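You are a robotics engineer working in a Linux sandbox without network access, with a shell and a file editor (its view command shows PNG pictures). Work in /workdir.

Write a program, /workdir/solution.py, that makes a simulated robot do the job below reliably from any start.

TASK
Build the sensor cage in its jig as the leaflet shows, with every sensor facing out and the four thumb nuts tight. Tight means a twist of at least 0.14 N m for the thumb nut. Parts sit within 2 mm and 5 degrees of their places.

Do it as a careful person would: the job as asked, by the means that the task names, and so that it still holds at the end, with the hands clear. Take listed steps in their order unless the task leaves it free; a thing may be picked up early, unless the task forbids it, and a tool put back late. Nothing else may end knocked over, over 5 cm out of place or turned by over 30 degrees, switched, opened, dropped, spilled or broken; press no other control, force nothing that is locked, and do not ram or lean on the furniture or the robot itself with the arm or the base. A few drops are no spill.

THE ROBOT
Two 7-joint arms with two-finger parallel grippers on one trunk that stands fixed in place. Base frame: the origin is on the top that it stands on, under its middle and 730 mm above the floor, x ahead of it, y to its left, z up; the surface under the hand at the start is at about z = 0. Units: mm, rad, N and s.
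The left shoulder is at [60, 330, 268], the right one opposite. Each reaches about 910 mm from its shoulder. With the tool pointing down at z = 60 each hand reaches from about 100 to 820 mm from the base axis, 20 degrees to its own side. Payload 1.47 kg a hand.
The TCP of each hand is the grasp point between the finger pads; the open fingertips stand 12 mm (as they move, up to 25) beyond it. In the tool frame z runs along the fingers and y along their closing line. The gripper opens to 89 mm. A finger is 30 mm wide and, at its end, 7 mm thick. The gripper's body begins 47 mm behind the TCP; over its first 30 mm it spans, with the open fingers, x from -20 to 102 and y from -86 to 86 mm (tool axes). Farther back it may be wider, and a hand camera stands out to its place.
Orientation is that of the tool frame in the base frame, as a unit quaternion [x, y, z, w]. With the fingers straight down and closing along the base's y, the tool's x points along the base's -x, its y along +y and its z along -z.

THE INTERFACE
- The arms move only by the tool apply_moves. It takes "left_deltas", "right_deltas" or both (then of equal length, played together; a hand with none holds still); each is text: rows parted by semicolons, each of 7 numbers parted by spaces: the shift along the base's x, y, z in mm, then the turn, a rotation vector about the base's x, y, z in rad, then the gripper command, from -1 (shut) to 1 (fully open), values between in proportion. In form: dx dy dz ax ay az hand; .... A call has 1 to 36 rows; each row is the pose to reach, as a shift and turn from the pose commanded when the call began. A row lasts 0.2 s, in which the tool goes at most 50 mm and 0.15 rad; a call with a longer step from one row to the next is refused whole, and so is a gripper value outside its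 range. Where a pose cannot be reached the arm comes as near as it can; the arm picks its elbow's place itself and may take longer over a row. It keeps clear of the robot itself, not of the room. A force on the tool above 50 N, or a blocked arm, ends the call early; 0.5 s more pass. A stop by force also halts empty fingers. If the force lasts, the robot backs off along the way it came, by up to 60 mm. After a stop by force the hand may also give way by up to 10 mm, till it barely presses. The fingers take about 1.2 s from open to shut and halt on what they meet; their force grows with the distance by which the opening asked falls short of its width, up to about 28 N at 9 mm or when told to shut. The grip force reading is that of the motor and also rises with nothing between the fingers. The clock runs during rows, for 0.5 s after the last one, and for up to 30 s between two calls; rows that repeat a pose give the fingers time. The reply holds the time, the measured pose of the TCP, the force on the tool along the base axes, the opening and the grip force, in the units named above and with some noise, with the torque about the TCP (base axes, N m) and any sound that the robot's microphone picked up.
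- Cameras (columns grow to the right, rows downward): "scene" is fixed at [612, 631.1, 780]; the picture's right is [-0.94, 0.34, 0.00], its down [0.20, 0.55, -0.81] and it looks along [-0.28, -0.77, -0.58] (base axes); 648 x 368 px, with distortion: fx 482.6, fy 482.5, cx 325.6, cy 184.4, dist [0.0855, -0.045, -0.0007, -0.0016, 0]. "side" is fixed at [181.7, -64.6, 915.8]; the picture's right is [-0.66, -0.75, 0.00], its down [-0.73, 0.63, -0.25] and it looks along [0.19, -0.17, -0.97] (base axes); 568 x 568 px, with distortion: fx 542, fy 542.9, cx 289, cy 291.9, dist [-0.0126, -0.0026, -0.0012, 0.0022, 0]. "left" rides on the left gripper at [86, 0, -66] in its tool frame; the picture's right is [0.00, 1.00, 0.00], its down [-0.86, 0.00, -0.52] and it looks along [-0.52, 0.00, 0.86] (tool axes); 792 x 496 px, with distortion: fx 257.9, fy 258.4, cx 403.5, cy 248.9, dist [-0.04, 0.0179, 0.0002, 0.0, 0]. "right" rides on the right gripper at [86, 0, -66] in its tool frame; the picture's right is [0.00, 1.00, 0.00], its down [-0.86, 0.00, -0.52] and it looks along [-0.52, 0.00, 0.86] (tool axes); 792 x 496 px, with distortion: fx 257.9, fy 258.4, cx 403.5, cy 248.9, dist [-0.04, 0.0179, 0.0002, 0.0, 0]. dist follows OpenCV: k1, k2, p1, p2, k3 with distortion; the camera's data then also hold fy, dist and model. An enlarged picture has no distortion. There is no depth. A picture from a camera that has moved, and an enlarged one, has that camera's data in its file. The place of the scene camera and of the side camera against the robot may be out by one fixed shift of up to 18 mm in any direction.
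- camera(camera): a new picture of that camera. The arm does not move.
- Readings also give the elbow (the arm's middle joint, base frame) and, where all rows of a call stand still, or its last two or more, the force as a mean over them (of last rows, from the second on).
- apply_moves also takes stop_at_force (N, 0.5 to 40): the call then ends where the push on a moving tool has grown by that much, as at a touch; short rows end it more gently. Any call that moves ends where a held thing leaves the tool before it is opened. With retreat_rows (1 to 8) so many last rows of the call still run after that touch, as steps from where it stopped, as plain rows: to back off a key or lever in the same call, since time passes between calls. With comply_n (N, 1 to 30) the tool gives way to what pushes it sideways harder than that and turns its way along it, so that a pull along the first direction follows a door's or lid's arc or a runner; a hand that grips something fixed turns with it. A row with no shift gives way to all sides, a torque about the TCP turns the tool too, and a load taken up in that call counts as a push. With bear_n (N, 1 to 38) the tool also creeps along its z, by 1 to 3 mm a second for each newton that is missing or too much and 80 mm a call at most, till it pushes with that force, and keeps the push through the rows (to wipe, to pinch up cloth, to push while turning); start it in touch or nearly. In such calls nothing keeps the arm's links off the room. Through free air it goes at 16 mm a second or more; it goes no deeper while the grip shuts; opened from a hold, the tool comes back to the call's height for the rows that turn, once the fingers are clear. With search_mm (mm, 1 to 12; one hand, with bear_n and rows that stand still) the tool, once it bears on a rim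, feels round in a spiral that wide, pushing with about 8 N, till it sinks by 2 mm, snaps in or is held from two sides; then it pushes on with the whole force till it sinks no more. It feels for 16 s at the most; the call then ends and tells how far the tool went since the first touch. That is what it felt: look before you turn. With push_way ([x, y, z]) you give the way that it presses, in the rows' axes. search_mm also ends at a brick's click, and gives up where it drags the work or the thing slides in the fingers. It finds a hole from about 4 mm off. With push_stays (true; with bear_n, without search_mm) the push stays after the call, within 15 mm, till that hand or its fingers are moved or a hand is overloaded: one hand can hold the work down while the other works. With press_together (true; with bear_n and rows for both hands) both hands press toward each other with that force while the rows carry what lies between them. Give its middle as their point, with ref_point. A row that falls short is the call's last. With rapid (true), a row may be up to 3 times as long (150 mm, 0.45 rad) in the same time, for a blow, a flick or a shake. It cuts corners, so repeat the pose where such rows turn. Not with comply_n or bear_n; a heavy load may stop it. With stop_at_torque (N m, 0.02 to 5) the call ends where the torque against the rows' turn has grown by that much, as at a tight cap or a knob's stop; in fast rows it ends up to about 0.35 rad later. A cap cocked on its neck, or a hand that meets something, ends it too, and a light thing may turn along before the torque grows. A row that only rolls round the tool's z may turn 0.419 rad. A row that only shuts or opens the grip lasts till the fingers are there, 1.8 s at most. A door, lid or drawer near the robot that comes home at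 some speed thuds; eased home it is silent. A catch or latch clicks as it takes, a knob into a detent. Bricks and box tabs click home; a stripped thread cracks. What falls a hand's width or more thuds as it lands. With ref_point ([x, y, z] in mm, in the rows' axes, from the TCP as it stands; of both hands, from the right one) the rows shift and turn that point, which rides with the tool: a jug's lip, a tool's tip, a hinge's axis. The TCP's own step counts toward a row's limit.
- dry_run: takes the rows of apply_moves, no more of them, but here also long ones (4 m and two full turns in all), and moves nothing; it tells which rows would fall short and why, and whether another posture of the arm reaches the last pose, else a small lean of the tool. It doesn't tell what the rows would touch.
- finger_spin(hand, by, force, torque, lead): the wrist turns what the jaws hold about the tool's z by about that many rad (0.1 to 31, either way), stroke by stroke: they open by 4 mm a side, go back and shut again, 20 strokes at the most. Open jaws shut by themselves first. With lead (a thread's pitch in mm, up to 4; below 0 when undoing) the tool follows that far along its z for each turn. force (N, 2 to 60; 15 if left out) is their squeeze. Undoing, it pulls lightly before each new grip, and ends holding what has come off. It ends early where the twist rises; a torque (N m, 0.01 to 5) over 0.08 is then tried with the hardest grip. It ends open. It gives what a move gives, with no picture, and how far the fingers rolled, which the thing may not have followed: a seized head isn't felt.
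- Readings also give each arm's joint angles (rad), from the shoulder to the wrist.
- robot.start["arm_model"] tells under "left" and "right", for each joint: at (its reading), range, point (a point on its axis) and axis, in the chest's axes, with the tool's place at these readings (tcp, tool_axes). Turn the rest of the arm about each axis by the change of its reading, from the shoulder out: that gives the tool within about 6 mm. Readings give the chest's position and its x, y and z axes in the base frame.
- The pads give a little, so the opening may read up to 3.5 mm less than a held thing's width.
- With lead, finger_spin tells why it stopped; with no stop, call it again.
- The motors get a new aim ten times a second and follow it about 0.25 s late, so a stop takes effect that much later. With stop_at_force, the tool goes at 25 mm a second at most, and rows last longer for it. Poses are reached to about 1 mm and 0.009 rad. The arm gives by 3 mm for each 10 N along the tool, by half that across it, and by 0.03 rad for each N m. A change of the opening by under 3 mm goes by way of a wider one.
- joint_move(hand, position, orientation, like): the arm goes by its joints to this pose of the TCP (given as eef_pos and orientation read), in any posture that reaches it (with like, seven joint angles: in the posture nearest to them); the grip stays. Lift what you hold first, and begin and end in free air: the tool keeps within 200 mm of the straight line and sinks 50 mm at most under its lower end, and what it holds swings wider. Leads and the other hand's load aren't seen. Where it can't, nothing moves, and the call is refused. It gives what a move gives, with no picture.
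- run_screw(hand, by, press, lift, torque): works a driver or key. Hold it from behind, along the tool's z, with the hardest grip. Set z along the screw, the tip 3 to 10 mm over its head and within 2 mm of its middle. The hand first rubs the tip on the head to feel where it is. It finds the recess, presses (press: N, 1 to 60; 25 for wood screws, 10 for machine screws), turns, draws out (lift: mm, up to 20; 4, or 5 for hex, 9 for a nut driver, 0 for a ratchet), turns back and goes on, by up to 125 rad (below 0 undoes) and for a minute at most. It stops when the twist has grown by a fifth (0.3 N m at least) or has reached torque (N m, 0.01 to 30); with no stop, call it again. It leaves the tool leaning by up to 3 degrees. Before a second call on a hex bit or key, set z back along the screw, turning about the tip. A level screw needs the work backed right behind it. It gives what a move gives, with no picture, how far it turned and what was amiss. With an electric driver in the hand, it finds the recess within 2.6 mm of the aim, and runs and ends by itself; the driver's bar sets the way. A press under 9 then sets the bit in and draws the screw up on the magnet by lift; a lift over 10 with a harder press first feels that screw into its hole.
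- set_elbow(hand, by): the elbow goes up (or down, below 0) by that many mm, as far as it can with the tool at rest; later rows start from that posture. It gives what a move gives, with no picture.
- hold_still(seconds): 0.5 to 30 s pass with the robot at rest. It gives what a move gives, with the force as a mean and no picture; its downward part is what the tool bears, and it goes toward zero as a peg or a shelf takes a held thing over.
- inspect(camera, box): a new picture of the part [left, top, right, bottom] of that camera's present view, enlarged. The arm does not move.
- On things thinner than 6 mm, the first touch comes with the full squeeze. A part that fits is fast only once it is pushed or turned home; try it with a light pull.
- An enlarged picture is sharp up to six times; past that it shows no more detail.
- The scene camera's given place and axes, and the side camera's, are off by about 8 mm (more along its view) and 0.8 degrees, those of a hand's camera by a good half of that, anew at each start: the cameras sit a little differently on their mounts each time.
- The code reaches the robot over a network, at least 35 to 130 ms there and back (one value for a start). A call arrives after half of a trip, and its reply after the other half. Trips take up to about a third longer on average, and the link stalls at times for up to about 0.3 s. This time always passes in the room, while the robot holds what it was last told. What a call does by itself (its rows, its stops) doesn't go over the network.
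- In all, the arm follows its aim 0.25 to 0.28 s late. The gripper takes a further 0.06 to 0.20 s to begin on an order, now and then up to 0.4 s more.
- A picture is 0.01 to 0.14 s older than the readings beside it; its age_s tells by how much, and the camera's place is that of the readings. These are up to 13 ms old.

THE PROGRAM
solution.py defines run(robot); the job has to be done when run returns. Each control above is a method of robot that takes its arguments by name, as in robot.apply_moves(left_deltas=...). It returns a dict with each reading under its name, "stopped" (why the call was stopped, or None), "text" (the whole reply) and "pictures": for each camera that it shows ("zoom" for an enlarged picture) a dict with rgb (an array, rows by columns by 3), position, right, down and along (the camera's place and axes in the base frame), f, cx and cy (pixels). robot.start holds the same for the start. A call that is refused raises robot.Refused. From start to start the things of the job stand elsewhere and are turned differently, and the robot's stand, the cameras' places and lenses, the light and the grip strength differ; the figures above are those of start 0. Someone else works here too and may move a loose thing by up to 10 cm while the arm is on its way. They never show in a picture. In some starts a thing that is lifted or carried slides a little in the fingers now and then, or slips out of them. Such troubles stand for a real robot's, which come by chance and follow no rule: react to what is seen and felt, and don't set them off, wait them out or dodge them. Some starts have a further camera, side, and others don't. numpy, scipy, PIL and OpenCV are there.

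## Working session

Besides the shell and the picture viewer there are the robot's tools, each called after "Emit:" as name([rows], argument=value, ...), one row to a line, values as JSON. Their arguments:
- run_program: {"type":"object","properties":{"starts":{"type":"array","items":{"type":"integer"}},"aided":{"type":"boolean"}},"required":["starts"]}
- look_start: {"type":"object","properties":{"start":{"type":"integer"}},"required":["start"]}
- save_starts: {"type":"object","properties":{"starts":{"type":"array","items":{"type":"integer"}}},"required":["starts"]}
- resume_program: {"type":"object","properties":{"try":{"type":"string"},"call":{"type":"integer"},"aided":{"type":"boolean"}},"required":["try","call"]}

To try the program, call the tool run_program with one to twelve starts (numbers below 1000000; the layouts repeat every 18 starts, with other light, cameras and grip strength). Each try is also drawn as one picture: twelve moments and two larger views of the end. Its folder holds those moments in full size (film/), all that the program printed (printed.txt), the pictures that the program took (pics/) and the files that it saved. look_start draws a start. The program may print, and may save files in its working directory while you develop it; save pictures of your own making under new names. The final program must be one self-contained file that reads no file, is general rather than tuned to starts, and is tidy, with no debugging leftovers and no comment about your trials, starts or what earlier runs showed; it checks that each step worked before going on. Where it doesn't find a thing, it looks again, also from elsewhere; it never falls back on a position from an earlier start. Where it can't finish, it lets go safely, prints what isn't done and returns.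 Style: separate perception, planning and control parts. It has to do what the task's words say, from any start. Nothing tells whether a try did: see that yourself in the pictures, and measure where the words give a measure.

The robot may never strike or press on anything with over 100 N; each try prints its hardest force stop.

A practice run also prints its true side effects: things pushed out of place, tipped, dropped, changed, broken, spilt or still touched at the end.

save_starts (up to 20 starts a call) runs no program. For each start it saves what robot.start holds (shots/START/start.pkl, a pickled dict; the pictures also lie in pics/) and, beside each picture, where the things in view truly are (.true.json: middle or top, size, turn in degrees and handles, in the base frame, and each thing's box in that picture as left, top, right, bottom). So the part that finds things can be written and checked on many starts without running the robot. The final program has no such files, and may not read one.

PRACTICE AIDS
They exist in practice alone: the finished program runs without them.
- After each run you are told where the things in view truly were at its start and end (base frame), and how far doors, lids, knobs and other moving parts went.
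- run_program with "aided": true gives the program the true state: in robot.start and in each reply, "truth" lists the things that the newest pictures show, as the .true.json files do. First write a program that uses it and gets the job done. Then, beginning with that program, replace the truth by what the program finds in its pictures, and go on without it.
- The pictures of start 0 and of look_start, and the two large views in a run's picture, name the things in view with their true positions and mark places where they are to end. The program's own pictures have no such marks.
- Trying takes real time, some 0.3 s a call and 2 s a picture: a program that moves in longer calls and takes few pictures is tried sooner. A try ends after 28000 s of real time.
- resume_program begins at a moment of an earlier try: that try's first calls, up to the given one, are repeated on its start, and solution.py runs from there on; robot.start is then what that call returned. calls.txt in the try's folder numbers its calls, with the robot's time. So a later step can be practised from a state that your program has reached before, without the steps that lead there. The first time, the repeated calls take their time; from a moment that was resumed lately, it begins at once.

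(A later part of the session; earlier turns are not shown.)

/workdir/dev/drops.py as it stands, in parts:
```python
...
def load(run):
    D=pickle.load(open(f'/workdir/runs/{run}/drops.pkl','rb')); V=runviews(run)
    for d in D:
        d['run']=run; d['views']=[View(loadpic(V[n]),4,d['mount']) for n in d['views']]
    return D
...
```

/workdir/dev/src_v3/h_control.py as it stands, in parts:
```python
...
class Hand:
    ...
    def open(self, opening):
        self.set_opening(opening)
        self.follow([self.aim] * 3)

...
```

```bash
cd /workdir/dev && grep -n "TROUBLE\|HUNTED\|PLAN\|LOCATE\|DELIVER\|STEP\|finge " ../runs/019_start139/log.txt | sed -n '/STEP thumb nut fitted \[[0-9], [0-9]\]/,$p' | sed -E 's/ +/ /g; s/array//g' | cut -c1-200 | head -90
```

```text
549:=== STEP thumb nut fitted [3, 0]
554: LOCATE 62 thumb nut [403, 405] [ 362.22 -187.79 5.77] yaw 4.1 z [-0.01 0.01 1. ] moved [ 2.39 -1.09 0.91] [-7.22 -4.33 5.79] sup 0.94
555: PLAN 5.25 1.94 [ 357.94 -189.93 30.73] yaw 26.6 up [15.14 7.58] w 19.3 [0. 0. 7.5] [ 0.22 -0.14 0.21 2.26 0.02 1.32 -0.04] 201s
565: TROUBLE pick it slipped out of the fingers
594: HUNTED thumb nut [ 371. -183.3 97.7] [(([ 386., -195., 2.]), ([0.1, 0. , 1. ])), (([ 31., -242., 4.]), ([0., 0., 1.]))] 89s
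595:=== STEP thumb nut fitted [3, 0]
600: LOCATE 64 thumb nut [430, 432] [ 386.09 -194.79 6.34] yaw -0.8 z [-0.02 -0.03 -1. ] moved [0.17 0.03 4.74] [179.41 -2.83 -8.77] sup 0.72
601: PLAN 34.16 8.1 [ 386.69 -181.57 28.19] yaw -88.9 up [ 1.23 49.69] w 19.3 [0. 0. 7.5] [ 0.96 0.38 -0.06 1.85 -0.55 1.81 2.59] 236s
614: DELIVER 25.94 seat None [ 359.9 -270.71 9.65] z [0. 1. 0.] tool [ 359.9 -284.19 30.54] yaw -90.0 up [ 0. -19.67] [ 0.24 -0.57 -0.3 2.67 0.22 1.03 1.44] off [-0. 0. 3.86] [-11.46 -0. -0. ]
622:=== STEP thumb nut fitted [3, 0]
628: LOCATE 68 thumb nut [450, 452] [ 363.96 -268.51 2.2 ] yaw -2.7 z [-0.05 -0.99 0.14] moved [ 4.05 -3.8 -7.45] [172.05 -4.01 -0.78] sup 0.47
629: PLAN 19.08 10.15 [ 363.31 -282.59 23.29] yaw 87.4 up [ -2.3 -49.65] w 19.3 [0. 0. 7.5] [-0.56 -0.13 -0.06 2.52 0.82 1.52 -2.53] 179s
639: TROUBLE pick>approach the fingers met something
666: HUNTED thumb nut [ 359.9 -264.71 9.65] [(([ 362., -269., 6.]), ([ 0.3, -0.3, -0.9])), (([ 29., -242., 4.]), ([ 0.1, -0. , 1. ]))] 67s
667:=== STEP thumb nut fitted [3, 0]
672: LOCATE 70 thumb nut [475, 477] [ 361.08 -267.59 9.34] yaw -178.3 z [-0.03 1. 0.04] moved [-0.95 1.07 2.85] [ -14.62 -105.72 132.67] sup 0.67
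673: PLAN 14.14 7.42 [ 360.65 -253.48 30.29] yaw -88.3 up [-1.5 49.68] w 19.3 [0. 0. 7.5] [ 1.22 0.15 -0.37 2.2 -0.6 1.67 2.59] 196s
687: DELIVER 6.64 seat 2 [ 192.41 -395.21 88.5 ] z [0. 0. 1.] tool [ 192.65 -416.37 109.61] yaw -89.3 up [ 0.3 -26.4] [-0.44 -0.91 -0.48 2.79 -0.01 1.52 0.88] off [ 0. 0. -0.] [-0. -0. -0.]
698:=== STEP thumb nut fitted [3, 0]
704: LOCATE 74 thumb nut [499, 501] [ 192.41 -394.19 98.62] yaw -176.7 z [0.01 0. 1. ] moved [-0. 1.02 4.12] [-0.13 0.79 2.63] sup 0.94
714:509 1579s finge tighten {'by': 31, 'force': 15, 'torque': 0.22, 'lead': 0.8} [ 191.8 -393.5 117.8] F [-0.06 0.03 -0.06] T [0.04 0.01 0.02] w 29.1 0.1 el -378 fingers rolled: 17.104 | strokes: 7
715:510 1639s finge tighten {'by': 31, 'force': 15, 'torque': 0.22, 'lead': 0.8} [ 193.1 -393.1 115.7] F [-0.13 -0.39 0. ] T [-0.01 0.03 0.01] w 29.1 0.1 el -379 fingers rolled: 15.708 | strokes: 6
716:511 1681s finge tighten {'by': 31, 'force': 15, 'torque': 0.22, 'lead': 0.8} [ 191.7 -393.5 115.1] F [0.04 0.04 0.01] T [0.02 0. 0.03] w 30.3 0.0 el -521 the twist at the wrist rose to the torque 
719:=== STEP thumb nut fitted [3, 0]
727: LOCATE 76 thumb nut [518, 520] [ 192.14 -393.74 93.7 ] yaw -179.3 z [-0. 0.01 1. ] moved [-0.28 1.47 -0.8 ] [-0.37 -0.27 0. ] sup 0.93
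728:=== STEP thumb nut fitted [3, 0, 2]
735: LOCATE 77 thumb nut [524, 526] [ 30.45 -238.36 6.69] yaw 3.5 z [0.01 0.03 1. ] moved [1.12 3.21 2.48] [-1.42 -4.39 3.63] sup 0.92
736: PLAN 8.35 5.13 [ 29.99 -237.42 32.61] yaw 116.0 up [-13.13 26.91] w 19.3 [0. 0. 7.5] [ 2.13 -0.73 -0.14 2.74 -0.08 1.68 0.04] 1s
745: TROUBLE pick>approach the fingers met something
774: HUNTED thumb nut [ 29.33 -241.57 4.21] [(([ 32., -240., 4.]), ([-0., -0., 1.]))] 67s
775:=== STEP thumb nut fitted [3, 0, 2]
780: LOCATE 79 thumb nut [550, 552] [ 30.25 -238.14 6.5 ] yaw 21.8 z [0.07 0.03 1. ] moved [-1.95 2.12 2.11] [-2.42 4.04 7.19] sup 0.87
781: PLAN 10.55 7.48 [ 31.92 -237.63 32.41] yaw 68.5 up [14.14 26.52] w 19.3 [0. 0. 7.5] [ 0.95 -0.87 0.37 2.78 0.3 1.77 -0.09] 1s
794: DELIVER 3.19 seat 1 [ 191.4 -307.22 88.5 ] z [0. 0. 1.] tool [ 191.57 -307.14 120.47] yaw 23.2 up [25.13 10.75] [ 0.02 -0.77 0.23 2.75 0.04 1.64 -0.26] off [ 0. -0. -0.] [-0. -0. -0.]
805:=== STEP thumb nut fitted [3, 0, 2]
811: LOCATE 83 thumb nut [573, 575] [ 192.57 -306.38 98.56] yaw 113.2 z [-0.01 -0. 1. ] moved [1.17 0.84 4.06] [ 0.02 -0.71 -0. ] sup 0.92
821:583 1889s finge tighten {'by': 31, 'force': 15, 'torque': 0.22, 'lead': 0.8} [ 192.9 -305.8 118.8] F [ 0.6 -0.4 -0.6] T [0.01 0.02 0.01] w 19.8 28.1 el -390 the arm has no room for the strokes fin
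822:584 1936s finge tighten {'by': 31, 'force': 15, 'torque': 0.22, 'lead': 0.8} [ 192.8 -306. 118. ] F [0.7 0. 0. ] T [ 0.02 -0.04 -0.01] w 19.8 28.3 el -406 the arm has no room for the strokes finge
823:585 1974s finge tighten {'by': 31, 'force': 15, 'torque': 0.22, 'lead': 0.8} [ 192.8 -305.4 116.4] F [0.6 0.5 0. ] T [-0.02 -0.02 0. ] w 19.2 27.6 el -411 the arm has no room for the strokes finge
824:586 2019s finge tighten {'by': 31, 'force': 15, 'torque': 0.22, 'lead': 0.8} [ 192. -306.1 114.9] F [-0.1 0.1 0.9] T [ 0. 0.03 -0.02] w 19.7 28.3 el -416 the arm has no room for the strokes finger
825:587 2021s finge tighten {'by': 31, 'force': 15, 'torque': 0.22, 'lead': 0.8} [ 192. -306.1 114.9] F [ 0.23 -0.01 -0.13] T [ 0. -0.02 0. ] w 19.7 27.5 el -416 the wrist has no room to roll fingers 
828: TROUBLE tighten it does not come tight
857: HUNTED thumb nut [ 191.4 -307.22 94.5 ] [(([ 192., -307., 97.]), ([0., 0., 1.]))] 69s
858:=== STEP thumb nut fitted [3, 0, 2]
863: LOCATE 85 thumb nut [607, 609] [ 191.7 -306.11 97.63] yaw 89.7 z [-0. 0.02 1. ] moved [-0.38 1.25 0.66] [ 0.01 -0.63 0.01] sup 0.84
867: TROUBLE tighten>approach>travel the arm found no way there
896: HUNTED thumb nut [ 192.09 -307.36 96.97] [(([ 192., -307., 97.]), ([0.1, 0.1, 1. ]))] 75s
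897:=== STEP thumb nut fitted [3, 0, 2]
902: LOCATE 86 thumb nut [629, 631] [ 191.81 -305.81 98.09] yaw 0.0 z [-0.01 0. 1. ] moved [-0.04 1.67 1.49] [ 1.03 -6.58 -76.5 ] sup 0.89
912:639 2206s finge tighten {'by': 31, 'force': 15, 'torque': 0.22, 'lead': 0.8} [ 192.1 -306.6 118. ] F [ 0. 0.6 -0.5] T [ 0. -0.04 0.01] w 20.0 28.0 el -392 the arm has no room for the strokes finge
913:640 2245s finge tighten {'by': 31, 'force': 15, 'torque': 0.22, 'lead': 0.8} [ 192.4 -306.8 117.3] F [0.9 0.6 0.1] T [0.01 0. 0.03] w 20.0 27.7 el -401 the arm has no room for the strokes fingers 
914:641 2285s finge tighten {'by': 31, 'force': 15, 'torque': 0.22, 'lead': 0.8} [ 192. -307.1 116.2] F [-0.5 0.9 0.3] T [0.02 0.03 0.03] w 19.5 27.4 el -404 the arm has no room for the strokes finger
915:642 2324s finge tighten {'by': 31, 'force': 15, 'torque': 0.22, 'lead': 0.8} [ 192. -306.8 115.9] F [0. 0.2 0. ] T [ 0.02 -0.06 0. ] w 19.5 28.1 el -409 the arm has no room for the strokes fingers
916:643 2362s finge tighten {'by': 31, 'force': 15, 'torque': 0.22, 'lead': 0.8} [ 192.1 -306.8 114.8] F [-0.7 1. -0.4] T [0.01 0.04 0.02] w 20.0 27.9 el -415 the arm has no room for the strokes finge
919: TROUBLE tighten it does not come tight
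948: HUNTED thumb nut [ 191.85 -307.48 96.59] [(([ 192., -308., 96.]), ([0., 0., 1.]))] 77s
949:=== STEP thumb nut fitted [3, 0, 2]
954: LOCATE 88 thumb nut [663, 665] [ 192.34 -306.07 97.04] yaw -0.0 z [-0.02 0. 1. ] moved [-0.16 1.57 0.82] [ 0.88 -2.28 -94.13] sup 0.92
964:673 2468s finge tighten {'by': 31, 'force': 15, 'torque': 0.22, 'lead': 0.8} [ 192.5 -306.7 117.7] F [-1.7 3.9 0.1] T [ 0.03 -0.01 0.03] w 19.5 27.8 el -365 the arm has no room for the strokes fin
965:674 2502s finge tighten {'by': 31, 'force': 15, 'torque': 0.22, 'lead': 0.8} [ 192.2 -305.9 117. ] F [-0.1 -0.6 0.9] T [-0.01 -0.03 0.01] w 20.2 27.8 el -366 the arm has no room for the strokes fi
966:675 2530s finge tighten {'by': 31, 'force': 15, 'torque': 0.22, 'lead': 0.8} [ 192.6 -305.7 116.7] F [1.5 2. 0.1] T [0.04 0.01 0.05] w 19.5 27.8 el -369 the arm has no room for the strokes fingers
967:676 2557s finge tighten {'by': 31, 'force': 15, 'torque': 0.22, 'lead': 0.8} [ 192. -306. 117.4] F [ 0.1 -1. 0.3] T [-0.02 0.03 0.01] w 19.2 28.1 el -371 the arm has no room for the strokes finger
968:677 2585s finge tighten {'by': 31, 'force': 15, 'torque': 0.22, 'lead': 0.8} [ 192.2 -306.3 118. ] F [0.3 0.5 0.9] T [0.03 0.03 0.02] w 19.8 27.8 el -370 the arm has no room for the strokes finger
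971: TROUBLE tighten it does not come tight
1000: HUNTED thumb nut [ 192.49 -307.64 96.22] [(([ 192., -308., 96.]), ([0. , 0.1, 1. ]))] 69s
1001:=== STEP thumb nut fitted [3, 0, 2]
1006: LOCATE 90 thumb nut [697, 699] [ 192.31 -306.15 96.49] yaw 92.6 z [0.02 0.01 1. ] moved [0.21 1.73 0.78] [ 3.53 -1.41 -5.43] sup 0.83
1010: TROUBLE tighten>approach>travel the arm found no way there
1039: HUNTED thumb nut [ 192.1 -307.88 95.71] [(([ 192., -307., 96.]), ([-0. , -0.1, 1. ]))] 59s
1040:=== STEP thumb nut fitted [3, 0, 2]
1045: LOCATE 91 thumb nut [719, 721] [ 192.21 -306.28 97. ] yaw -0.0 z [-0.02 -0. 1. ] moved [-0.19 0.82 1.41] [ -0.39 3.58 -106.2 ] sup 0.90
1049: TROUBLE tighten>approach>travel the arm found no way there
1078: HUNTED thumb nut [ 192.4 -307.1 95.59] [(([ 192., -308., 95.]), ([0., 0., 1.]))] 61s
1079:=== STEP thumb nut fitted [3, 0, 2]
1084: LOCATE 92 thumb nut [741, 743] [ 191.97 -306.26 96.8 ] yaw 90.6 z [-0. 0.02 1. ] moved [-0.19 1.65 1.41] [ 1.56 -0.3 0.01] sup 0.93
1094:751 2839s finge tighten {'by': 31, 'force': 15, 'torque': 0.22, 'lead': 0.8} [ 191.9 -306.4 116.3] F [-0.1 -1.1 0.8] T [ 0.06 -0.03 0. ] w 19.4 28.4 el -389 the arm has no room for the strokes fi
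1095:752 2877s finge tighten {'by': 31, 'force': 15, 'torque': 0.22, 'lead': 0.8} [ 192.1 -305.5 115.9] F [-0.1 0.1 0. ] T [-0.01 0.01 0.05] w 19.4 28.2 el -400 the arm has no room for the strokes fin
1096:753 2915s finge tighten {'by': 31, 'force': 15, 'torque': 0.22, 'lead': 0.8} [ 192.1 -305.5 115.1] F [0.3 0.1 0. ] T [ 0.01 -0.04 -0.02] w 20.1 28.1 el -403 the arm has no room for the strokes fi
1097:754 2953s finge tighten {'by': 31, 'force': 15, 'torque': 0.22, 'lead': 0.8} [ 192.2 -305.3 113.8] F [ 0.7 -1.1 -0.1] T [-0.01 -0.03 -0.05] w 19.6 27.9 el -410 the arm has no room for the strokes
1098:755 2990s finge tighten {'by': 31, 'force': 15, 'torque': 0.22, 'lead': 0.8} [ 192.6 -305.3 113.2] F [-0.3 -0.3 0.5] T [ 0.02 0.04 -0.02] w 19.6 27.6 el -410 the arm has no room for the strokes f
1101: TROUBLE tighten it does not come tight
1102: TROUBLE a thumb nut could not be fitted
```

```bash
cd /workdir/dev && W=330 ./lg 019_start139 502 514 | cut -c1-330; echo; W=330 ./lg 019_start139 576 590; echo; W=330 ./lg 019_start139 609 612;  W=330 ./lg 019_start139 666 675; grep -c . ../runs/019_start139/calls.txt; grep "finger_spin" ../runs/019_start139/calls.txt | head -20 | cut -c1-400
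```

```text
502 1500s joint tighten>approach>travel [357.3 -365.3 279.8] F [-0.8 0. 0.4] T [0. -0.01 0.] w 28.7 0.1 el -309 [-0.14 -0.62 0.02 2.44 0.01 1.32 0.64] 
503 1504s joint tighten>approach>travel [357.3 -364.9 280.2] F [-0.4 -0.6 0.3] T [-0.02 -0.04 0.05] w 28.7 0.1 el -469 [1.53 -0.56 -1.17 2.03 2.62 -1.38 -1.59] 
504 1506s joint tighten>approach>travel [191.4 -395.2 189.9] F [0. -0.4 -0.5] T [-0.02 -0.01 0.03] w 28.7 0.1 el -463 [0.65 -0.82 -0.6 2.72 2.68 -1.19 -1.58] 
505 1508s apply tighten>approach sf8 [191.8 -395.5 170.3] F [0. 0. 0.3] T [-0.03 0.02 0.02] w 28.7 0.0 el -462 
 FIT [506] moved [-0.06 1.13 0.01] [-0.03 0.18 0.] sup 0.96
 FIT 75 [499, 501, 506] moved [-0. 1.08 -0.01] [-0.06 0.18 0.] sup 0.93
507 1510s apply tighten>approach [191.3 -394.8 159.8] F [-0.8 -0.1 0.4] T [-0.01 0. -0.01] w 28.7 0.1 el -459 
508 1513s apply tighten>approach sf6 [191.8 -394.3 119.6] F [0. 0.8 -0.5] T [0.03 -0.02 0.] w 28.7 0.0 el -454 
509 1579s finge tighten {'by': 31, 'force': 15, 'torque': 0.22, 'lead': 0.8} [191.8 -393.5 117.8] F [-0.06 0.03 -0.06] T [0.04 0.01 0.02] w 29.1 0.1 el -378 fingers rolled: 17.104 | strokes: 7
510 1639s finge tighten {'by': 31, 'force': 15, 'torque': 0.22, 'lead': 0.8} [193.1 -393.1 115.7] F [-0.13 -0.39 0.] T [-0.01 0.03 0.01] w 29.1 0.1 el -379 fingers rolled: 15.708 | strokes: 6
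511 1681s finge tighten {'by': 31, 'force': 15, 'torque': 0.22, 'lead': 0.8} [191.7 -393.5 115.1] F [0.04 0.04 0.01] T [0.02 0. 0.03] w 30.3 0.0 el -521 the twist at the wrist rose to the torque asked for fingers rolled: 4.503 | strokes: 5 | stopped: the twist at the wrist rose to the torque asked for
512 1683s apply tighten>release [191.7 -393.5 115.] F [-0.12 -0.1 0.03] T [0.04 0.03 0.01] w 28.7 0.0 el -521 
513 1684s apply tighten>release [192.3 -393.7 164.7] F [-0.4 0.6 0.3] T [-0.01 0. -0.01] w 28.7 0.0 el -526 
=== STEP thumb nut fitted [3, 0]
514 1686s apply examine>travel>rise [193.6 -393.8 190.1] F [-0.4 -0.1 0.9] T [0. 0.01 -0.01] w 28.7 0.0 el -530 

576 1835s joint tighten>approach>travel [358.5 -365.3 279.9] F [0.9 0.5 -0.7] T [-0.02 -0.01 0.03] w 28.7 0.1 el -313 [-0.14 -0.61 0.01 2.44 0.01 1.32 0.67] 
577 1840s joint tighten>approach>travel [358.3 -365.6 280.3] F [-0.4 -0.6 -0.2] T [0. -0.02 -0.01] w 28.7 0.2 el -477 [1.55 -0.59 -1.18 2.03 2.6 -1.39 -1.97] 
578 1842s joint tighten>approach>travel [191. -307.1 189.7] F [0.2 0. -0.1] T [0.03 -0.02 0.01] w 28.7 0.0 el -476 [0.97 -0.74 -0.43 2.73 2.82 -1.13 -1.97] 
579 1843s apply tighten>approach sf8 [191.6 -307.7 169.8] F [-0.7 0. 0.3] T [0. 0.03 0.] w 28.7 0.1 el -473 
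 FIT [580] moved [0.8 0.9 -0.1] [0.45 0.46 -0.] sup 0.93
 FIT 84 [573, 575, 580] moved [1.04 0.86 0.01] [0.2 -0.18 -0.] sup 0.90
581 1845s apply tighten>approach [192.1 -307.2 159.4] F [0.7 0. -0.9] T [0. 0.01 0.01] w 28.7 0.1 el -467 
582 1848s apply tighten>approach sf6 [192.6 -305.9 120.2] F [-0.1 0.4 -0.4] T [-0.02 0. 0.02] w 28.7 0.0 el -451 
583 1889s finge tighten {'by': 31, 'force': 15, 'torque': 0.22, 'lead': 0.8} [192.9 -305.8 118.8] F [0.6 -0.4 -0.6] T [0.01 0.02 0.01] w 19.8 28.1 el -390 the arm has no room for the strokes fingers rolled: 2.67 | strokes: 8 | stopped: the arm has no room for the strokes
584 1936s finge tighten {'by': 31, 'force': 15, 'torque': 0.22, 'lead': 0.8} [192.8 -306. 118.] F [0.7 0. 0.] T [0.02 -0.04 -0.01] w 19.8 28.3 el -406 the arm has no room for the strokes fingers rolled: 1.187 | strokes: 7 | stopped: the arm has no room for the strokes
585 1974s finge tighten {'by': 31, 'force': 15, 'torque': 0.22, 'lead': 0.8} [192.8 -305.4 116.4] F [0.6 0.5 0.] T [-0.02 -0.02 0.] w 19.2 27.6 el -411 the arm has no room for the strokes fingers rolled: 0.908 | strokes: 6 | stopped: the arm has no room for the strokes
586 2019s finge tighten {'by': 31, 'force': 15, 'torque': 0.22, 'lead': 0.8} [192. -306.1 114.9] F [-0.1 0.1 0.9] T [0. 0.03 -0.02] w 19.7 28.3 el -416 the arm has no room for the strokes fingers rolled: 1.082 | strokes: 7 | stopped: the arm has no room for the strokes
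587 2021s finge tighten {'by': 31, 'force': 15, 'torque': 0.22, 'lead': 0.8} [192. -306.1 114.9] F [0.23 -0.01 -0.13] T [0. -0.02 0.] w 19.7 27.5 el -416 the wrist has no room to roll fingers rolled: 0.0 | strokes: 0 | stopped: the wrist has no room to roll
588 2023s apply tighten>release [192. -306.1 114.8] F [-0.09 0.03 -0.13] T [0.03 0.02 0.04] w 28.8 0.0 el -416 
589 2024s apply tighten>release [192.7 -306.6 165.] F [0.9 0.2 -0.4] T [-0.01 0. 0.03] w 28.8 0.1 el -436 
 TROUBLE tighten it does not come tight
590 2026s apply hunt>hunt [191.1 -306.3 240.9] F [0.1 0. -0.3] T [0.05 -0.01 0.01] w 28.8 0.1 el -448 

 LOCATE 85 thumb nut [607, 609] [191.7 -306.11 97.63] yaw 89.7 z [-0. 0.02 1.] moved [-0.38 1.25 0.66] [0.01 -0.63 0.01] sup 0.84
610 2084s joint tighten>approach>travel [358.4 -366.2 280.1] F [0.5 0.5 0.8] T [-0.01 -0.01 0.01] w 3.2 0.0 el -308 [-0.17 -0.61 0.04 2.44 0.02 1.32 2.52] 
611 2091s joint tighten>approach>travel [358.3 -365.2 279.6] F [-0.4 0.5 -0.4] T [0. -0.01 -0.05] w 3.2 0.1 el -477 [1.55 -0.59 -1.17 2.04 2.6 -1.39 -2.7] 
-- joint_move REFUSED tighten>approach>travel it found no way there; nothing moved [191.4 -307.22 189.65] [1.01 -0.76 -0.45 2.73 2.81 -1.14 -2.73]
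 TROUBLE tighten>approach>travel the arm found no way there
612 2092s apply hunt>hunt [358.4 -365.1 279.7] F [-0.1 0.08 -0.02] T [0.01 0. 0.01] w 3.2 0.2 el -477 
666 2424s joint tighten>approach>travel [358.5 -365.5 280.4] F [0. -0.4 -0.7] T [-0.02 0.02 -0.04] w 3.4 0.0 el -308 [-0.16 -0.61 0.04 2.44 0.02 1.32 2.55] 
667 2431s joint tighten>approach>travel [358.3 -365.3 279.9] F [0.1 0.2 0.1] T [0.01 -0.01 0.02] w 3.4 0.0 el -461 [1.5 -0.52 -1.18 2.03 2.65 -1.36 1.49] 
668 2432s joint tighten>approach>travel [191.4 -307.6 189.8] F [-0.3 0. 0.1] T [0.01 -0.05 0.01] w 3.4 0.1 el -485 [1.01 -0.76 -0.45 2.73 2.81 -1.14 1.59] 
669 2434s apply tighten>approach sf8 [191.4 -306.8 168.2] F [-0.3 -0.7 -0.1] T [0. -0.01 -0.01] w 28.3 0.0 el -475 
 FIT [670] moved [1.29 1.21 0.28] [-0.09 0.56 -0.] sup 0.95
 FIT 89 [663, 665, 670] moved [1.08 1.17 0.5] [-0.37 -0.38 -0.] sup 0.86
671 2436s apply tighten>approach [192.3 -305.9 158.6] F [1.1 -0.2 0.2] T [0. -0.03 -0.01] w 28.3 0.1 el -473 
672 2438s apply tighten>approach sf6 [192.6 -305.9 118.4] F [0. 0.3 -0.1] T [0.01 0.03 0.03] w 28.3 0.0 el -454 
673 2468s finge tighten {'by': 31, 'force': 15, 'torque': 0.22, 'lead': 0.8} [192.5 -306.7 117.7] F [-1.7 3.9 0.1] T [0.03 -0.01 0.03] w 19.5 27.8 el -365 the arm has no room for the strokes fingers rolled: 2.077 | strokes: 5 | stopped: the arm has no room for the strokes
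674 2502s finge tighten {'by': 31, 'force': 15, 'torque': 0.22, 'lead': 0.8} [192.2 -305.9 117.] F [-0.1 -0.6 0.9] T [-0.01 -0.03 0.01] w 20.2 27.8 el -366 the arm has no room for the strokes fingers rolled: 1.222 | strokes: 4 | stopped: the arm has no room for the strokes
675 2530s finge tighten {'by': 31, 'force': 15, 'torque': 0.22, 'lead': 0.8} [192.6 -305.7 116.7] F [1.5 2. 0.1] T [0.04 0.01 0.05] w 19.5 27.8 el -369 the arm has no room for the strokes fingers rolled: 0.436 | strokes: 3 | stopped: the arm has no room for the strokes
761
324 731.1 s finger_spin
325 790.7 s finger_spin
326 823.6 s finger_spin
392 1039.9 s finger_spin
393 1099.9 s finger_spin
394 1125.5 s finger_spin
509 1578.9 s finger_spin
510 1638.6 s finger_spin
511 1681.2 s finger_spin
583 1889.2 s finger_spin
584 1935.8 s finger_spin
585 1973.5 s finger_spin
586 2019.3 s finger_spin
587 2021.4 s finger_spin
639 2206.3 s finger_spin
640 2244.7 s finger_spin
641 2284.8 s finger_spin
642 2323.7 s finger_spin
643 2361.7 s finger_spin
673 2468.2 s finger_spin
```

```bash
cd /workdir/dev && cat > tr <<'EOF'
#!/bin/bash
# usage: tr run before after : summary lines round troubles
grep "TROUBLE\|HUNTED\|PLAN\|LOCATE\|DELIVER\|STEP\|USED\|REFUSED\|finge " /workdir/runs/$1/log.txt | sed -E 's/ +/ /g; s/array//g; s/\[ /[/g; s/ \]/]/g; s/\{.by.*0.8\}//' | grep -B${2:-2} -A${3:-4} TROUBLE | cut -c1-${W:-190}
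EOF
chmod +x tr; for r in 134 135 136 129 141; do echo "#### $r"; ./tr 019_start$r 2 4; done
```

```text
#### 134
 LOCATE 32 sensor panel [212, 215] [363.51 -557.85 40.99] yaw 97.8 z [-0.03 -0.01 1.] moved [-2.96 0.38 -0.01] [0.58 -1.92 -0.18] sup 0.78
 PLAN 3.05 1.06 [363.51 -557.85 83.41] yaw 97.8 up [-0. -0.] w 2.0 [0. 0. 61.5] [-0.59 -0.22 -0.05 2.46 -0.02 0.9 -2.34] 1s
 TROUBLE pick>rise it slipped out of the fingers
 HUNTED sensor panel [363.4 -557.2 209.3] [(([329., -562., 39.]), ([0., 0., 1.])), (([341., -277., 14.]), ([0. , -1. , 0.3]))] 316s
=== STEP sensor panel fitted [3, 0]
 LOCATE 34 sensor panel [239, 242] [328.09 -562.51 41.31] yaw 97.9 z [0. -0. 1.] moved [-0.61 -0.3 2.27] [0.38 -2.23 0.81] sup 0.77
 PLAN 3.22 1.24 [328.09 -562.51 83.72] yaw 97.9 up [-0. -0.] w 2.0 [0. 0. 61.5] [-0.66 -0.31 -0.05 2.54 -0.02 0.9 -2.41] 0s
--
=== STEP sensor panel fitted [3, 0, 1]
 LOCATE 39 sensor panel [268, 270] [350.91 -276.86 21.66] yaw 0.0 z [0.01 -0.99 0.16] moved [9.96 0.41 8.15] [6.39 -0.78 -1.73] sup 0.14
 TROUBLE examine it is not where it was expected
 HUNTED sensor panel [340.95 -277.28 13.52] [(([413., -514., 41.]), ([-0. , -0.1, 1.]))] 141s
=== STEP sensor panel fitted [3, 0, 1]
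 LOCATE 40 sensor panel [286, 289] [412.15 -524.19 33.05] yaw 94.9 z [0.03 -0.11 0.99] moved [-0.64 -10.63 -8.03] [3.24 3.03 -3.19] sup 0.23
 TROUBLE examine it is not where it was expected
 HUNTED sensor panel [412.79 -513.56 41.08] [(([364., -558., 38.]), ([0., -0., 1.]))] 94s
=== STEP sensor panel fitted [3, 0, 1]
 LOCATE 41 sensor panel [305, 308] [363.64 -557.87 41.17] yaw 97.9 z [-0. -0. 1.] moved [-0.61 -0.22 3.06] [-0.15 -1.77 0.87] sup 0.74
 PLAN 3.63 1.07 [363.64 -557.87 83.58] yaw 97.9 up [-0. -0.] w 2.0 [0. 0. 61.5] [-0.66 -0.22 0.01 2.46 0. 0.9 -2.36] 0s
--
 PLAN 8.67 5.97 [214.71 -351.13 32.74] yaw -90.0 up [-0. -29.95] w 19.3 [0. 0. 7.5] [-0.55 -0.85 -0.26 2.83 0.22 1.52 0.83] 6s
 DELIVER 2.5 seat 2 [292.43 -393.86 88.5] z [0. 0. 1.] tool [292.83 -394.26 121.38] yaw -44.8 up [21.13 -21.] [-0.52 -0.3 0.08 2.44 0.19 1.52 0.26] off [0. -0. 0.] [-0. 0. 0.]
 TROUBLE deliver>travel it slipped out of the fingers
 HUNTED thumb nut [293.2 -394.8 194.5] [(([252., -392., 5.]), ([0., -0., 1.])), (([227., -207., 5.]), ([-0., 0., 1.]))] 84s
=== STEP thumb nut fitted [0, 3]
 LOCATE 68 thumb nut [475, 477] [252.13 -391.8 6.89] yaw -0.1 z [0.02 -0. 1.] moved [0.32 -0.02 2.1] [-2.6 -1.91 0.04] sup 0.95
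 PLAN 7.43 6.51 [252.13 -391.8 28.38] yaw 179.9 up [-0. -0.] w 19.3 [0. 0. 7.5] [-0.5 -1.04 0.17 2.9 0.15 1.28 2.68] 1s
 TROUBLE pick>approach the fingers met something
 HUNTED thumb nut [251.81 -391.78 4.79] [(([252., -391., 6.]), ([0.1, -0.1, 1.])), (([227., -209., 7.]), ([-0. , 0.1, 1.]))] 90s
=== STEP thumb nut fitted [0, 3]
-- joint_move REFUSED examine>travel it found no way there; nothing moved [203.52 -420.36 191.46] [-2.28 -0.86 0.43 2.98 0.8 1.99 -2.7]
-- joint_move REFUSED examine>travel it found no way there; nothing moved [203.52 -420.36 191.46] [-2.28 -0.86 0.43 2.98 0.8 1.99 -2.7]
--
-- joint_move REFUSED examine>travel it found no way there; nothing moved [203.52 -420.36 191.46] [-2.28 -0.86 0.43 2.98 0.8 1.99 -2.7]
-- joint_move REFUSED examine>travel it found no way there; nothing moved [203.52 -420.36 191.46] [-2.28 -0.86 0.43 2.98 0.8 1.99 -2.7]
 TROUBLE examine>travel the arm found no way there
-- joint_move REFUSED examine>travel it found no way there; nothing moved [203.52 -420.36 197.59] [-2.43 -0.93 0.56 2.95 0.82 2.1 -2.32]
-- joint_move REFUSED examine>travel it found no way there; nothing moved [203.52 -420.36 197.59] [-2.43 -0.93 0.56 2.95 0.82 2.1 -2.32]
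-- joint_move REFUSED examine>travel it found no way there; nothing moved [203.52 -420.36 197.59] [-2.43 -0.93 0.56 2.95 0.82 2.1 -2.32]
-- joint_move REFUSED examine>travel it found no way there; nothing moved [203.52 -420.36 197.59] [-2.43 -0.93 0.56 2.95 0.82 2.1 -2.32]
--
-- joint_move REFUSED examine>travel it found no way there; nothing moved [203.52 -420.36 197.59] [-2.43 -0.93 0.56 2.95 0.82 2.1 -2.32]
-- joint_move REFUSED examine>travel it found no way there; nothing moved [203.52 -420.36 197.59] [-2.43 -0.93 0.56 2.95 0.82 2.1 -2.32]
 TROUBLE examine>travel the arm found no way there
 TROUBLE examine it is not where it was expected
 HUNTED thumb nut [252.05 -391.23 5.56] [(([252., -391., 5.]), ([0.1, -0.1, 1.])), (([227., -208., 7.]), ([0. , 0.1, 1.]))] 74s
=== STEP thumb nut fitted [0, 3]
 LOCATE 70 thumb nut [529, 531] [252.61 -391.54 5.75] yaw -0.2 z [0. 0. 1.] moved [0.65 -0.32 0.48] [-8.75 -3.72 1.75] sup 0.95
 PLAN 15.05 14.12 [252.61 -391.54 27.25] yaw 179.8 up [0. 0.] w 19.3 [0. 0. 7.5] [-0.51 -1.04 0.17 2.9 0.16 1.28 2.68] 1s
#### 135
 LOCATE 41 slip ring panel [259, 261] [168.13 -228.02 16.54] yaw -0.8 z [-0.01 -0.01 1.] moved [-0.61 -0.71 -0.71] [0.43 -0.36 -0.77] sup 0.65
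 PLAN 5.71 3.61 [166.97 -229.16 35.72] yaw 44.2 up [12.13 11.81] w 22.0 [0. 0. 19.] [0.14 -0.97 0.56 2.83 0.35 1.51 -0.43] 5s
 TROUBLE pick>rise the hand could not rise
 HUNTED slip ring panel [168.74 -227.32 17.25] [(([170., -223., 16.]), ([-0., -0., 1.]))] 59s
=== STEP slip ring panel fitted []
 LOCATE 43 slip ring panel [290, 292] [170.17 -223.29 16.92] yaw 83.9 z [-0. -0.01 1.] moved [0.49 0.05 0.51] [-0.36 0.07 -0.07] sup 0.80
 PLAN 6.82 4.04 [172.63 -223.55 37.06] yaw -6.1 up [29.78 -3.2] w 22.0 [0. 0. 19.] [0.07 -0.58 0.25 2.72 0.31 1.53 0.25] 6s
--
=== STEP thumb nut fitted [2, 0, 1]
 LOCATE 69 thumb nut [447, 449] [279.29 189.65 7.92] yaw 89.1 z [1. -0.01 -0.04] moved [4.55 -5.03 -2.08] [72.46 69.85 68.44] sup 0.28
 TROUBLE examine it is not where it was expected
 HUNTED thumb nut [274.74 194.68 10.] [(([231., -17., 4.]), ([0. , 0.1, 1.]))] 79s
=== STEP thumb nut fitted [2, 0, 1]
 LOCATE 70 thumb nut [465, 467] [232.21 -16.83 6.16] yaw -0.0 z [0.01 0.02 1.] moved [0.71 0.55 1.93] [1.75 0.39 -0.06] sup 0.85
 PLAN 2.57 0.62 [232.21 -16.83 27.66] yaw 135.0 up [0. 0.] w 19.3 [0. 0. 7.5] [0.36 -0.43 0.66 2.48 0.3 1.02 -1.54] 8s
#### 136
 LOCATE 21 sensor panel [146, 148] [523.28 -536.46 40.39] yaw 86.3 z [-0.04 0.01 1.] moved [-0.7 0.58 -0.61] [-0.46 -2.03 0.3] sup 0.62
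 PLAN 6.39 4.52 [523.28 -536.46 82.8] yaw 86.3 up [-0. 0.] w 2.0 [0. 0. 61.5] [-0.39 0.19 -0.04 2. 0.01 0.96 -1.93] 0s
 TROUBLE pick>rise it slipped out of the fingers
 HUNTED sensor panel [523.1 -535.7 208.3] [(([522., -536., 41.]), ([-0., -0., 1.])), (([484., -534., 37.]), ([-0., -0., 1.])), (([450., -532., 41.]), ([-0.1, -0. , 1.])), (([414., -530., 41.
=== STEP sensor panel fitted []
 LOCATE 23 sensor panel [172, 174] [521.85 -535.46 40.55] yaw 86.2 z [-0.05 -0.01 1.] moved [-0.18 0.79 -0.01] [-0.38 0.15 -0.12] sup 0.78
 PLAN 5.93 4.07 [521.85 -535.46 82.97] yaw 86.2 up [-0. 0.] w 2.0 [0. 0. 61.5] [-0.27 0.18 -0.15 2. 0.03 0.96 -1.95] 2s
--
-- joint_move REFUSED pick>approach>travel it found no way there; nothing moved [215.91 -420.65 193.6] [-2.11 -1.15 0.46 2.96 0.85 2. -2.56]
-- joint_move REFUSED pick>approach>travel it found no way there; nothing moved [215.91 -420.65 193.6] [-2.11 -1.15 0.46 2.96 0.85 2. -2.56]
 TROUBLE pick>approach>travel the arm found no way there
 HUNTED thumb nut [252.11 -397.27 10.] [(([252., -397., 5.]), ([0. , -0.1, 1.])), (([522., -54., 4.]), ([0. , -0.1, 1.]))] 164s
=== STEP thumb nut fitted [2, 1]
 LOCATE 63 thumb nut [421, 423] [251.74 -397.56 6.15] yaw 2.2 z [0.03 0.01 1.] moved [-0.3 -0.32 1.42] [-4.26 1.16 2.25] sup 0.88
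 PLAN 9.54 8.05 [251.74 -397.56 27.64] yaw -177.7 up [-0. 0.] w 19.3 [0. 0. 7.5] [-0.45 -1.03 0.1 2.9 0.09 1.27 2.68] 1s
#### 129
=== STEP thumb nut fitted [0, 1]
 LOCATE 60 thumb nut [370, 372] [272.82 192.25 1.94] yaw -0.1 z [-0. -1. -0.01] moved [-1.13 -2.5 -8.06] [90.5 -0.11 -0.05] sup 0.32
 TROUBLE examine it is not where it was expected
 HUNTED thumb nut [273.94 194.75 10.] [(([258., 1., 14.]), ([-0. , -0.1, 1.])), (([180., -30., 4.]), ([0.1, 0.1, 1.]))] 84s
=== STEP thumb nut fitted [0, 1]
 LOCATE 61 thumb nut [388, 390] [257.44 1.42 14.39] yaw -0.6 z [-0.01 0.01 1.] moved [-0.5 0.26 0.86] [-7.13 1.38 1.24] sup 0.80
 PLAN 2.31 0.33 [257.44 1.42 35.88] yaw 21.9 up [-0. 0.] w 19.3 [0. 0. 7.5] [0.61 -0.26 0.41 2.4 0.12 0.98 0.55] 12s
#### 141
 LOCATE 41 slip ring panel [258, 260] [149.59 -175.63 17.13] yaw 44.4 z [0. -0.01 1.] moved [-0.19 0.25 -0.12] [0.3 0.23 0.45] sup 0.67
 PLAN 4.9 2.74 [148.43 -176.77 36.31] yaw 44.4 up [12.09 11.86] w 22.0 [0. 0. 19.] [0.15 -0.92 0.72 2.74 0.49 1.52 -0.33] 7s
 TROUBLE pick>rise it slipped out of the fingers
 HUNTED slip ring panel [148.6 -177.1 168.] [(([146., -169., 16.]), ([-0., -0., 1.]))] 47s
=== STEP slip ring panel fitted []
 LOCATE 43 slip ring panel [284, 286] [145. -167.93 16.76] yaw 39.9 z [0. -0. 1.] moved [-0.77 0.63 0.48] [-0.19 0.19 -0.31] sup 0.67
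 PLAN 4.89 2.7 [143.75 -168.98 35.93] yaw 39.9 up [12.99 10.87] w 22.0 [0. 0. 19.] [0.15 -0.91 0.72 2.74 0.51 1.52 -0.25] 7s
```

```bash
cd /workdir/dev && W=260 ./lg 019_start135 262 273; echo; W=260 ./lg 019_start134 476 487;  echo; W=260 ./lg 019_start139 527 534; echo; grep "USED" ../runs/019*/log.txt | sed -E 's/ +/ /g' | cut -c1-170 | awk '{ if ($(NF-1)+0 > 2.2) print }'; python - <<'EOF'
import pickle
import numpy as np
np.set_printoptions(precision=2,suppress=True)
import glob
s=pickle.load(open(sorted(glob.glob('/workdir/shots/*/start.pkl'))[0],'rb'))
print(np.array(s['arm_model']['right']['range']))
EOF
```

```text
262 502s joint pick>approach>travel [177.5 -218.9 169.2] F [0.5 0.1 0.9] T [-0.01 -0.04 -0.03] w 16.0 0.0 el -334 [0.13 -0.97 0.56 2.83 0.35 1.51 -0.43] 
263 506s apply pick>approach sf8 [178.3 -218.4 84.4] F [0.2 -0.3 0.] T [-0.01 -0.01 0.01] w 37.8 0.1 el -320 
 FIT [264] moved [-0.11 0.6 0.65] [0.18 -0.08 0.] sup 0.79
 FIT 42 [259, 261, 264] moved [0.04 0.6 0.75] [0.28 -0.1 0.08] sup 0.66
265 508s apply pick>approach [176. -220.6 75.5] F [0.3 0.6 1.] T [-0.02 0. 0.] w 37.8 0.1 el -320 
266 511s apply pick>approach sf6 [167.2 -228.6 36.9] F [-0.4 0.4 -0.9] T [-0.02 0. -0.02] w 37.8 0.1 el -335 
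267 513s apply pick [167.2 -228.6 36.9] F [0.18 -0.13 0.29] T [0. -0.04 0.03] w 21.8 23.1 el -335 
268 515s apply pick sf15 [166.1 -228. 56.5] F [0.5 -0.3 0.8] T [-0.01 0.03 -0.02] w 21.8 22.7 el -350 
269 517s apply pick>rise [164.9 -228.5 161.6] F [-0.4 0.7 -1.] T [0.02 -0.02 -0.03] w 21.8 22.5 el -366 stopped in row 5 (right hand): the arm was blocked (forearm on something outside)
 TROUBLE pick>rise the hand could not rise
270 523s apply stand_clear sf4 [165.3 -226.9 66.4] F [0.2 3.3 -0.2] T [0.06 -0.03 -0.15] w 21.8 22.7 el -354 stopped in row 26 F
271 525s apply stand_clear>release [164.4 -228.6 66.2] F [0.23 1.04 -0.33] T [0. 0.01 0.02] w 33.8 0.1 el -354 
272 526s apply stand_clear>release [174.4 -219.5 115.6] F [0.1 0.8 0.] T [0.01 -0.02 -0.02] w 33.8 0.1 el -360 
273 527s apply stand_clear>ring>travel>rise [174.4 -218.3 170.] F [0.1 -0.3 0.4] T [-0.02 -0.01 -0.03] w 33.8 0.0 el -363 

476 1360s joint examine>travel [252.2 -394.9 191.4] F [-0.8 -0.7 0.1] T [-0.02 0.02 0.01] w 3.8 0.1 el -237 [-0.42 -1. 0.04 2.88 0.08 1.28 -2.46] 
 LOCATE 68 thumb nut [475, 477] [252.13 -391.8 6.89] yaw -0.1 z [0.02 -0. 1.] moved [0.32 -0.02 2.1] [-2.6 -1.91 0.04] sup 0.95
 PLAN 7.43 6.51 [252.13 -391.8 28.38] yaw 179.9 up [-0. -0.] w 19.3 [0. 0. 7.5] [-0.5 -1.04 0.17 2.9 0.15 1.28 2.68] 1s
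478 1373s joint pick>approach>travel [252.4 -392.1 189.6] F [0.9 0. 0.3] T [-0.02 -0.01 -0.03] w 3.8 0.0 el -207 [-0.52 -1.04 0.18 2.9 0.16 1.28 2.67] 
479 1378s apply pick>approach sf8 [251. -391.7 77.3] F [-0.1 -1. 0.2] T [0.01 0.01 0.02] w 28.8 0.0 el -238 
 FIT [480] moved [-0.24 0.14 0.39] [-0.45 -0.54 0.] sup 0.95
 FIT 69 [475, 477, 480] moved [0.02 -0. -0.02] [-0.27 0.52 0.] sup 0.93
481 1380s apply pick>approach [250. -390.3 67.1] F [-0.7 -0.2 0.1] T [0.01 0.01 -0.01] w 28.8 0.0 el -245 
482 1381s apply pick>approach sf6 [251.4 -391.2 56.4] F [0.1 0.2 0.9] T [0. 0.01 0.03] w 28.8 0.1 el -229 
483 1382s apply pick>approach [251.5 -391.1 106.5] F [0.4 0.6 -0.6] T [-0.01 0. -0.05] w 28.8 0.1 el -197 
 TROUBLE pick>approach the fingers met something
484 1384s apply hunt>hunt [250.2 -390.7 269.7] F [-0.4 -0.1 -0.7] T [0. 0.02 0.] w 28.8 0.0 el -176 
485 1386s apply hunt>hunt [250.2 -390.6 269.6] F [-0.07 0.12 -0.01] T [-0.03 0.02 -0.01] w 3.8 0.0 el -176 
486 1387s joint hunt>hunt>look_round>ring>travel [298.2 -406.6 239.6] F [-1. 0.1 1.2] T [0.01 -0.04 -0.01] w 3.8 0.1 el -241 [-0.48 -0.81 0.13 2.66 0.1 1.3 2.4] 

527 1719s joint pick>approach>travel [18.7 -214.4 193.8] F [-0.6 0.1 -0.3] T [-0.01 0. -0.01] w 28.7 0.0 el -458 [2.15 -0.73 -0.16 2.74 -0.09 1.68 0.05] 
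528 1724s apply pick>approach sf8 [19.1 -212.4 75.7] F [0.3 0.3 -0.7] T [0.01 -0.02 -0.03] w 28.7 0.0 el -390 
 FIT [529] moved [0.81 1.24 -0.13] [-0.95 0.12 0.] sup 0.94
 FIT 78 [524, 526, 529] moved [0.17 -0.02 -0.19] [-1.31 -0.34 0.] sup 0.78
530 1726s apply pick>approach [21.7 -218.1 67.6] F [0.3 0. 0.] T [0.01 0. -0.02] w 28.7 0.1 el -386 
531 1727s apply pick>approach sf6 [25.9 -229.4 48.2] F [-0.4 0. -0.7] T [0. -0.04 0.] w 28.7 0.1 el -383 
532 1729s apply pick>approach [13.7 -205.4 91.5] F [-0.5 -0.2 0.9] T [-0.01 -0.02 -0.01] w 28.7 0.1 el -394 
 TROUBLE pick>approach the fingers met something
533 1731s apply hunt>hunt [13.8 -204.7 256.] F [0.4 -0.6 0.4] T [0.03 0.01 -0.02] w 28.7 0.0 el -456 
534 1732s apply hunt>hunt [13.8 -204.7 255.9] F [0.22 -0.06 -0.03] T [0.02 0.02 0.01] w 3.9 0.0 el -456 

../runs/019_start131/log.txt: HOLD 3 moved [-2.3 0.09 -0.21] [0.29 0.1 0.03] sup 0.94 far 2.4 USED
../runs/019_start131/log.txt: HOLD 8 moved [-2.47 0.06 0.02] [ 0.27 -0.01 -0.03] sup 0.93 far 2.5 USED
../runs/019_start131/log.txt: HOLD 13 moved [-2.44 0.02 -0.09] [ 0.31 -0.03 -0.07] sup 0.94 far 2.5 USED
../runs/019_start131/log.txt: HOLD 49 moved [-2.19 0.05 0.13] [-0.04 -1.28 0.08] sup 0.79 far 2.6 USED
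../runs/019_start134/log.txt: HOLD 3 moved [-1.39 0. 1.84] [-0.23 0.77 -0.09] sup 0.92 far 2.8 USED
../runs/019_start134/log.txt: HOLD 8 moved [-1.38 -0.03 1.44] [ 0.04 0.91 -0.04] sup 0.93 far 2.5 USED
../runs/019_start134/log.txt: HOLD 13 moved [-1.54 -0.12 1.73] [ 0.18 0.78 -0.12] sup 0.93 far 2.8 USED
../runs/019_start134/log.txt: HOLD 18 moved [-4.55 -0.26 16.31] [-0.13 1.38 -0.02] sup 0.77 far 17.4 USED
../runs/019_start136/log.txt: HOLD 18 moved [-1.75 0.22 9.19] [-0.15 -2.76 0.04] sup 0.86 far 10.2 USED
../runs/019_start136/log.txt: HOLD 19 moved [ 1.03 -0.03 0.72] [0.12 3.18 0.05] sup 0.94 far 3.4 USED
../runs/019_start138/log.txt: HOLD 18 moved [-0.91 -0.14 1.38] [-0.16 0.96 0.02] sup 0.94 far 2.3 USED
../runs/019_start139/log.txt: HOLD 44 moved [ 3.43 -0.15 8.77] [ 0.19 -0.25 -0.02] sup 0.57 far 9.8 USED
../runs/019_start139/log.txt:-- joint_move REFUSED tighten>approach>travel it found no way there; nothing moved [ 191.4 -307.22 189.65] [ 1.01 -0.76 -0.45 2.73 2.81 -1.14
../runs/019_start139/log.txt:-- joint_move REFUSED tighten>approach>travel it found no way there; nothing moved [ 191.4 -307.22 189.65] [ 1.01 -0.76 -0.45 2.73 2.81 -1.14
../runs/019_start139/log.txt:-- joint_move REFUSED tighten>approach>travel it found no way there; nothing moved [ 191.4 -307.22 189.65] [ 0.95 -0.73 -0.42 2.73 2.83 -1.12
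../runs/019_start143/log.txt: HOLD 3 moved [-1.35 -0.04 1.63] [-0.16 0.33 0.04] sup 0.93 far 2.3 USED
[[-3.05  3.05]
 [-2.02  2.06]
 [-3.05  3.05]
 [-0.05  3.16]
 [-3.05  3.05]
 [-1.66  3.11]
 [-3.05  3.05]]
```

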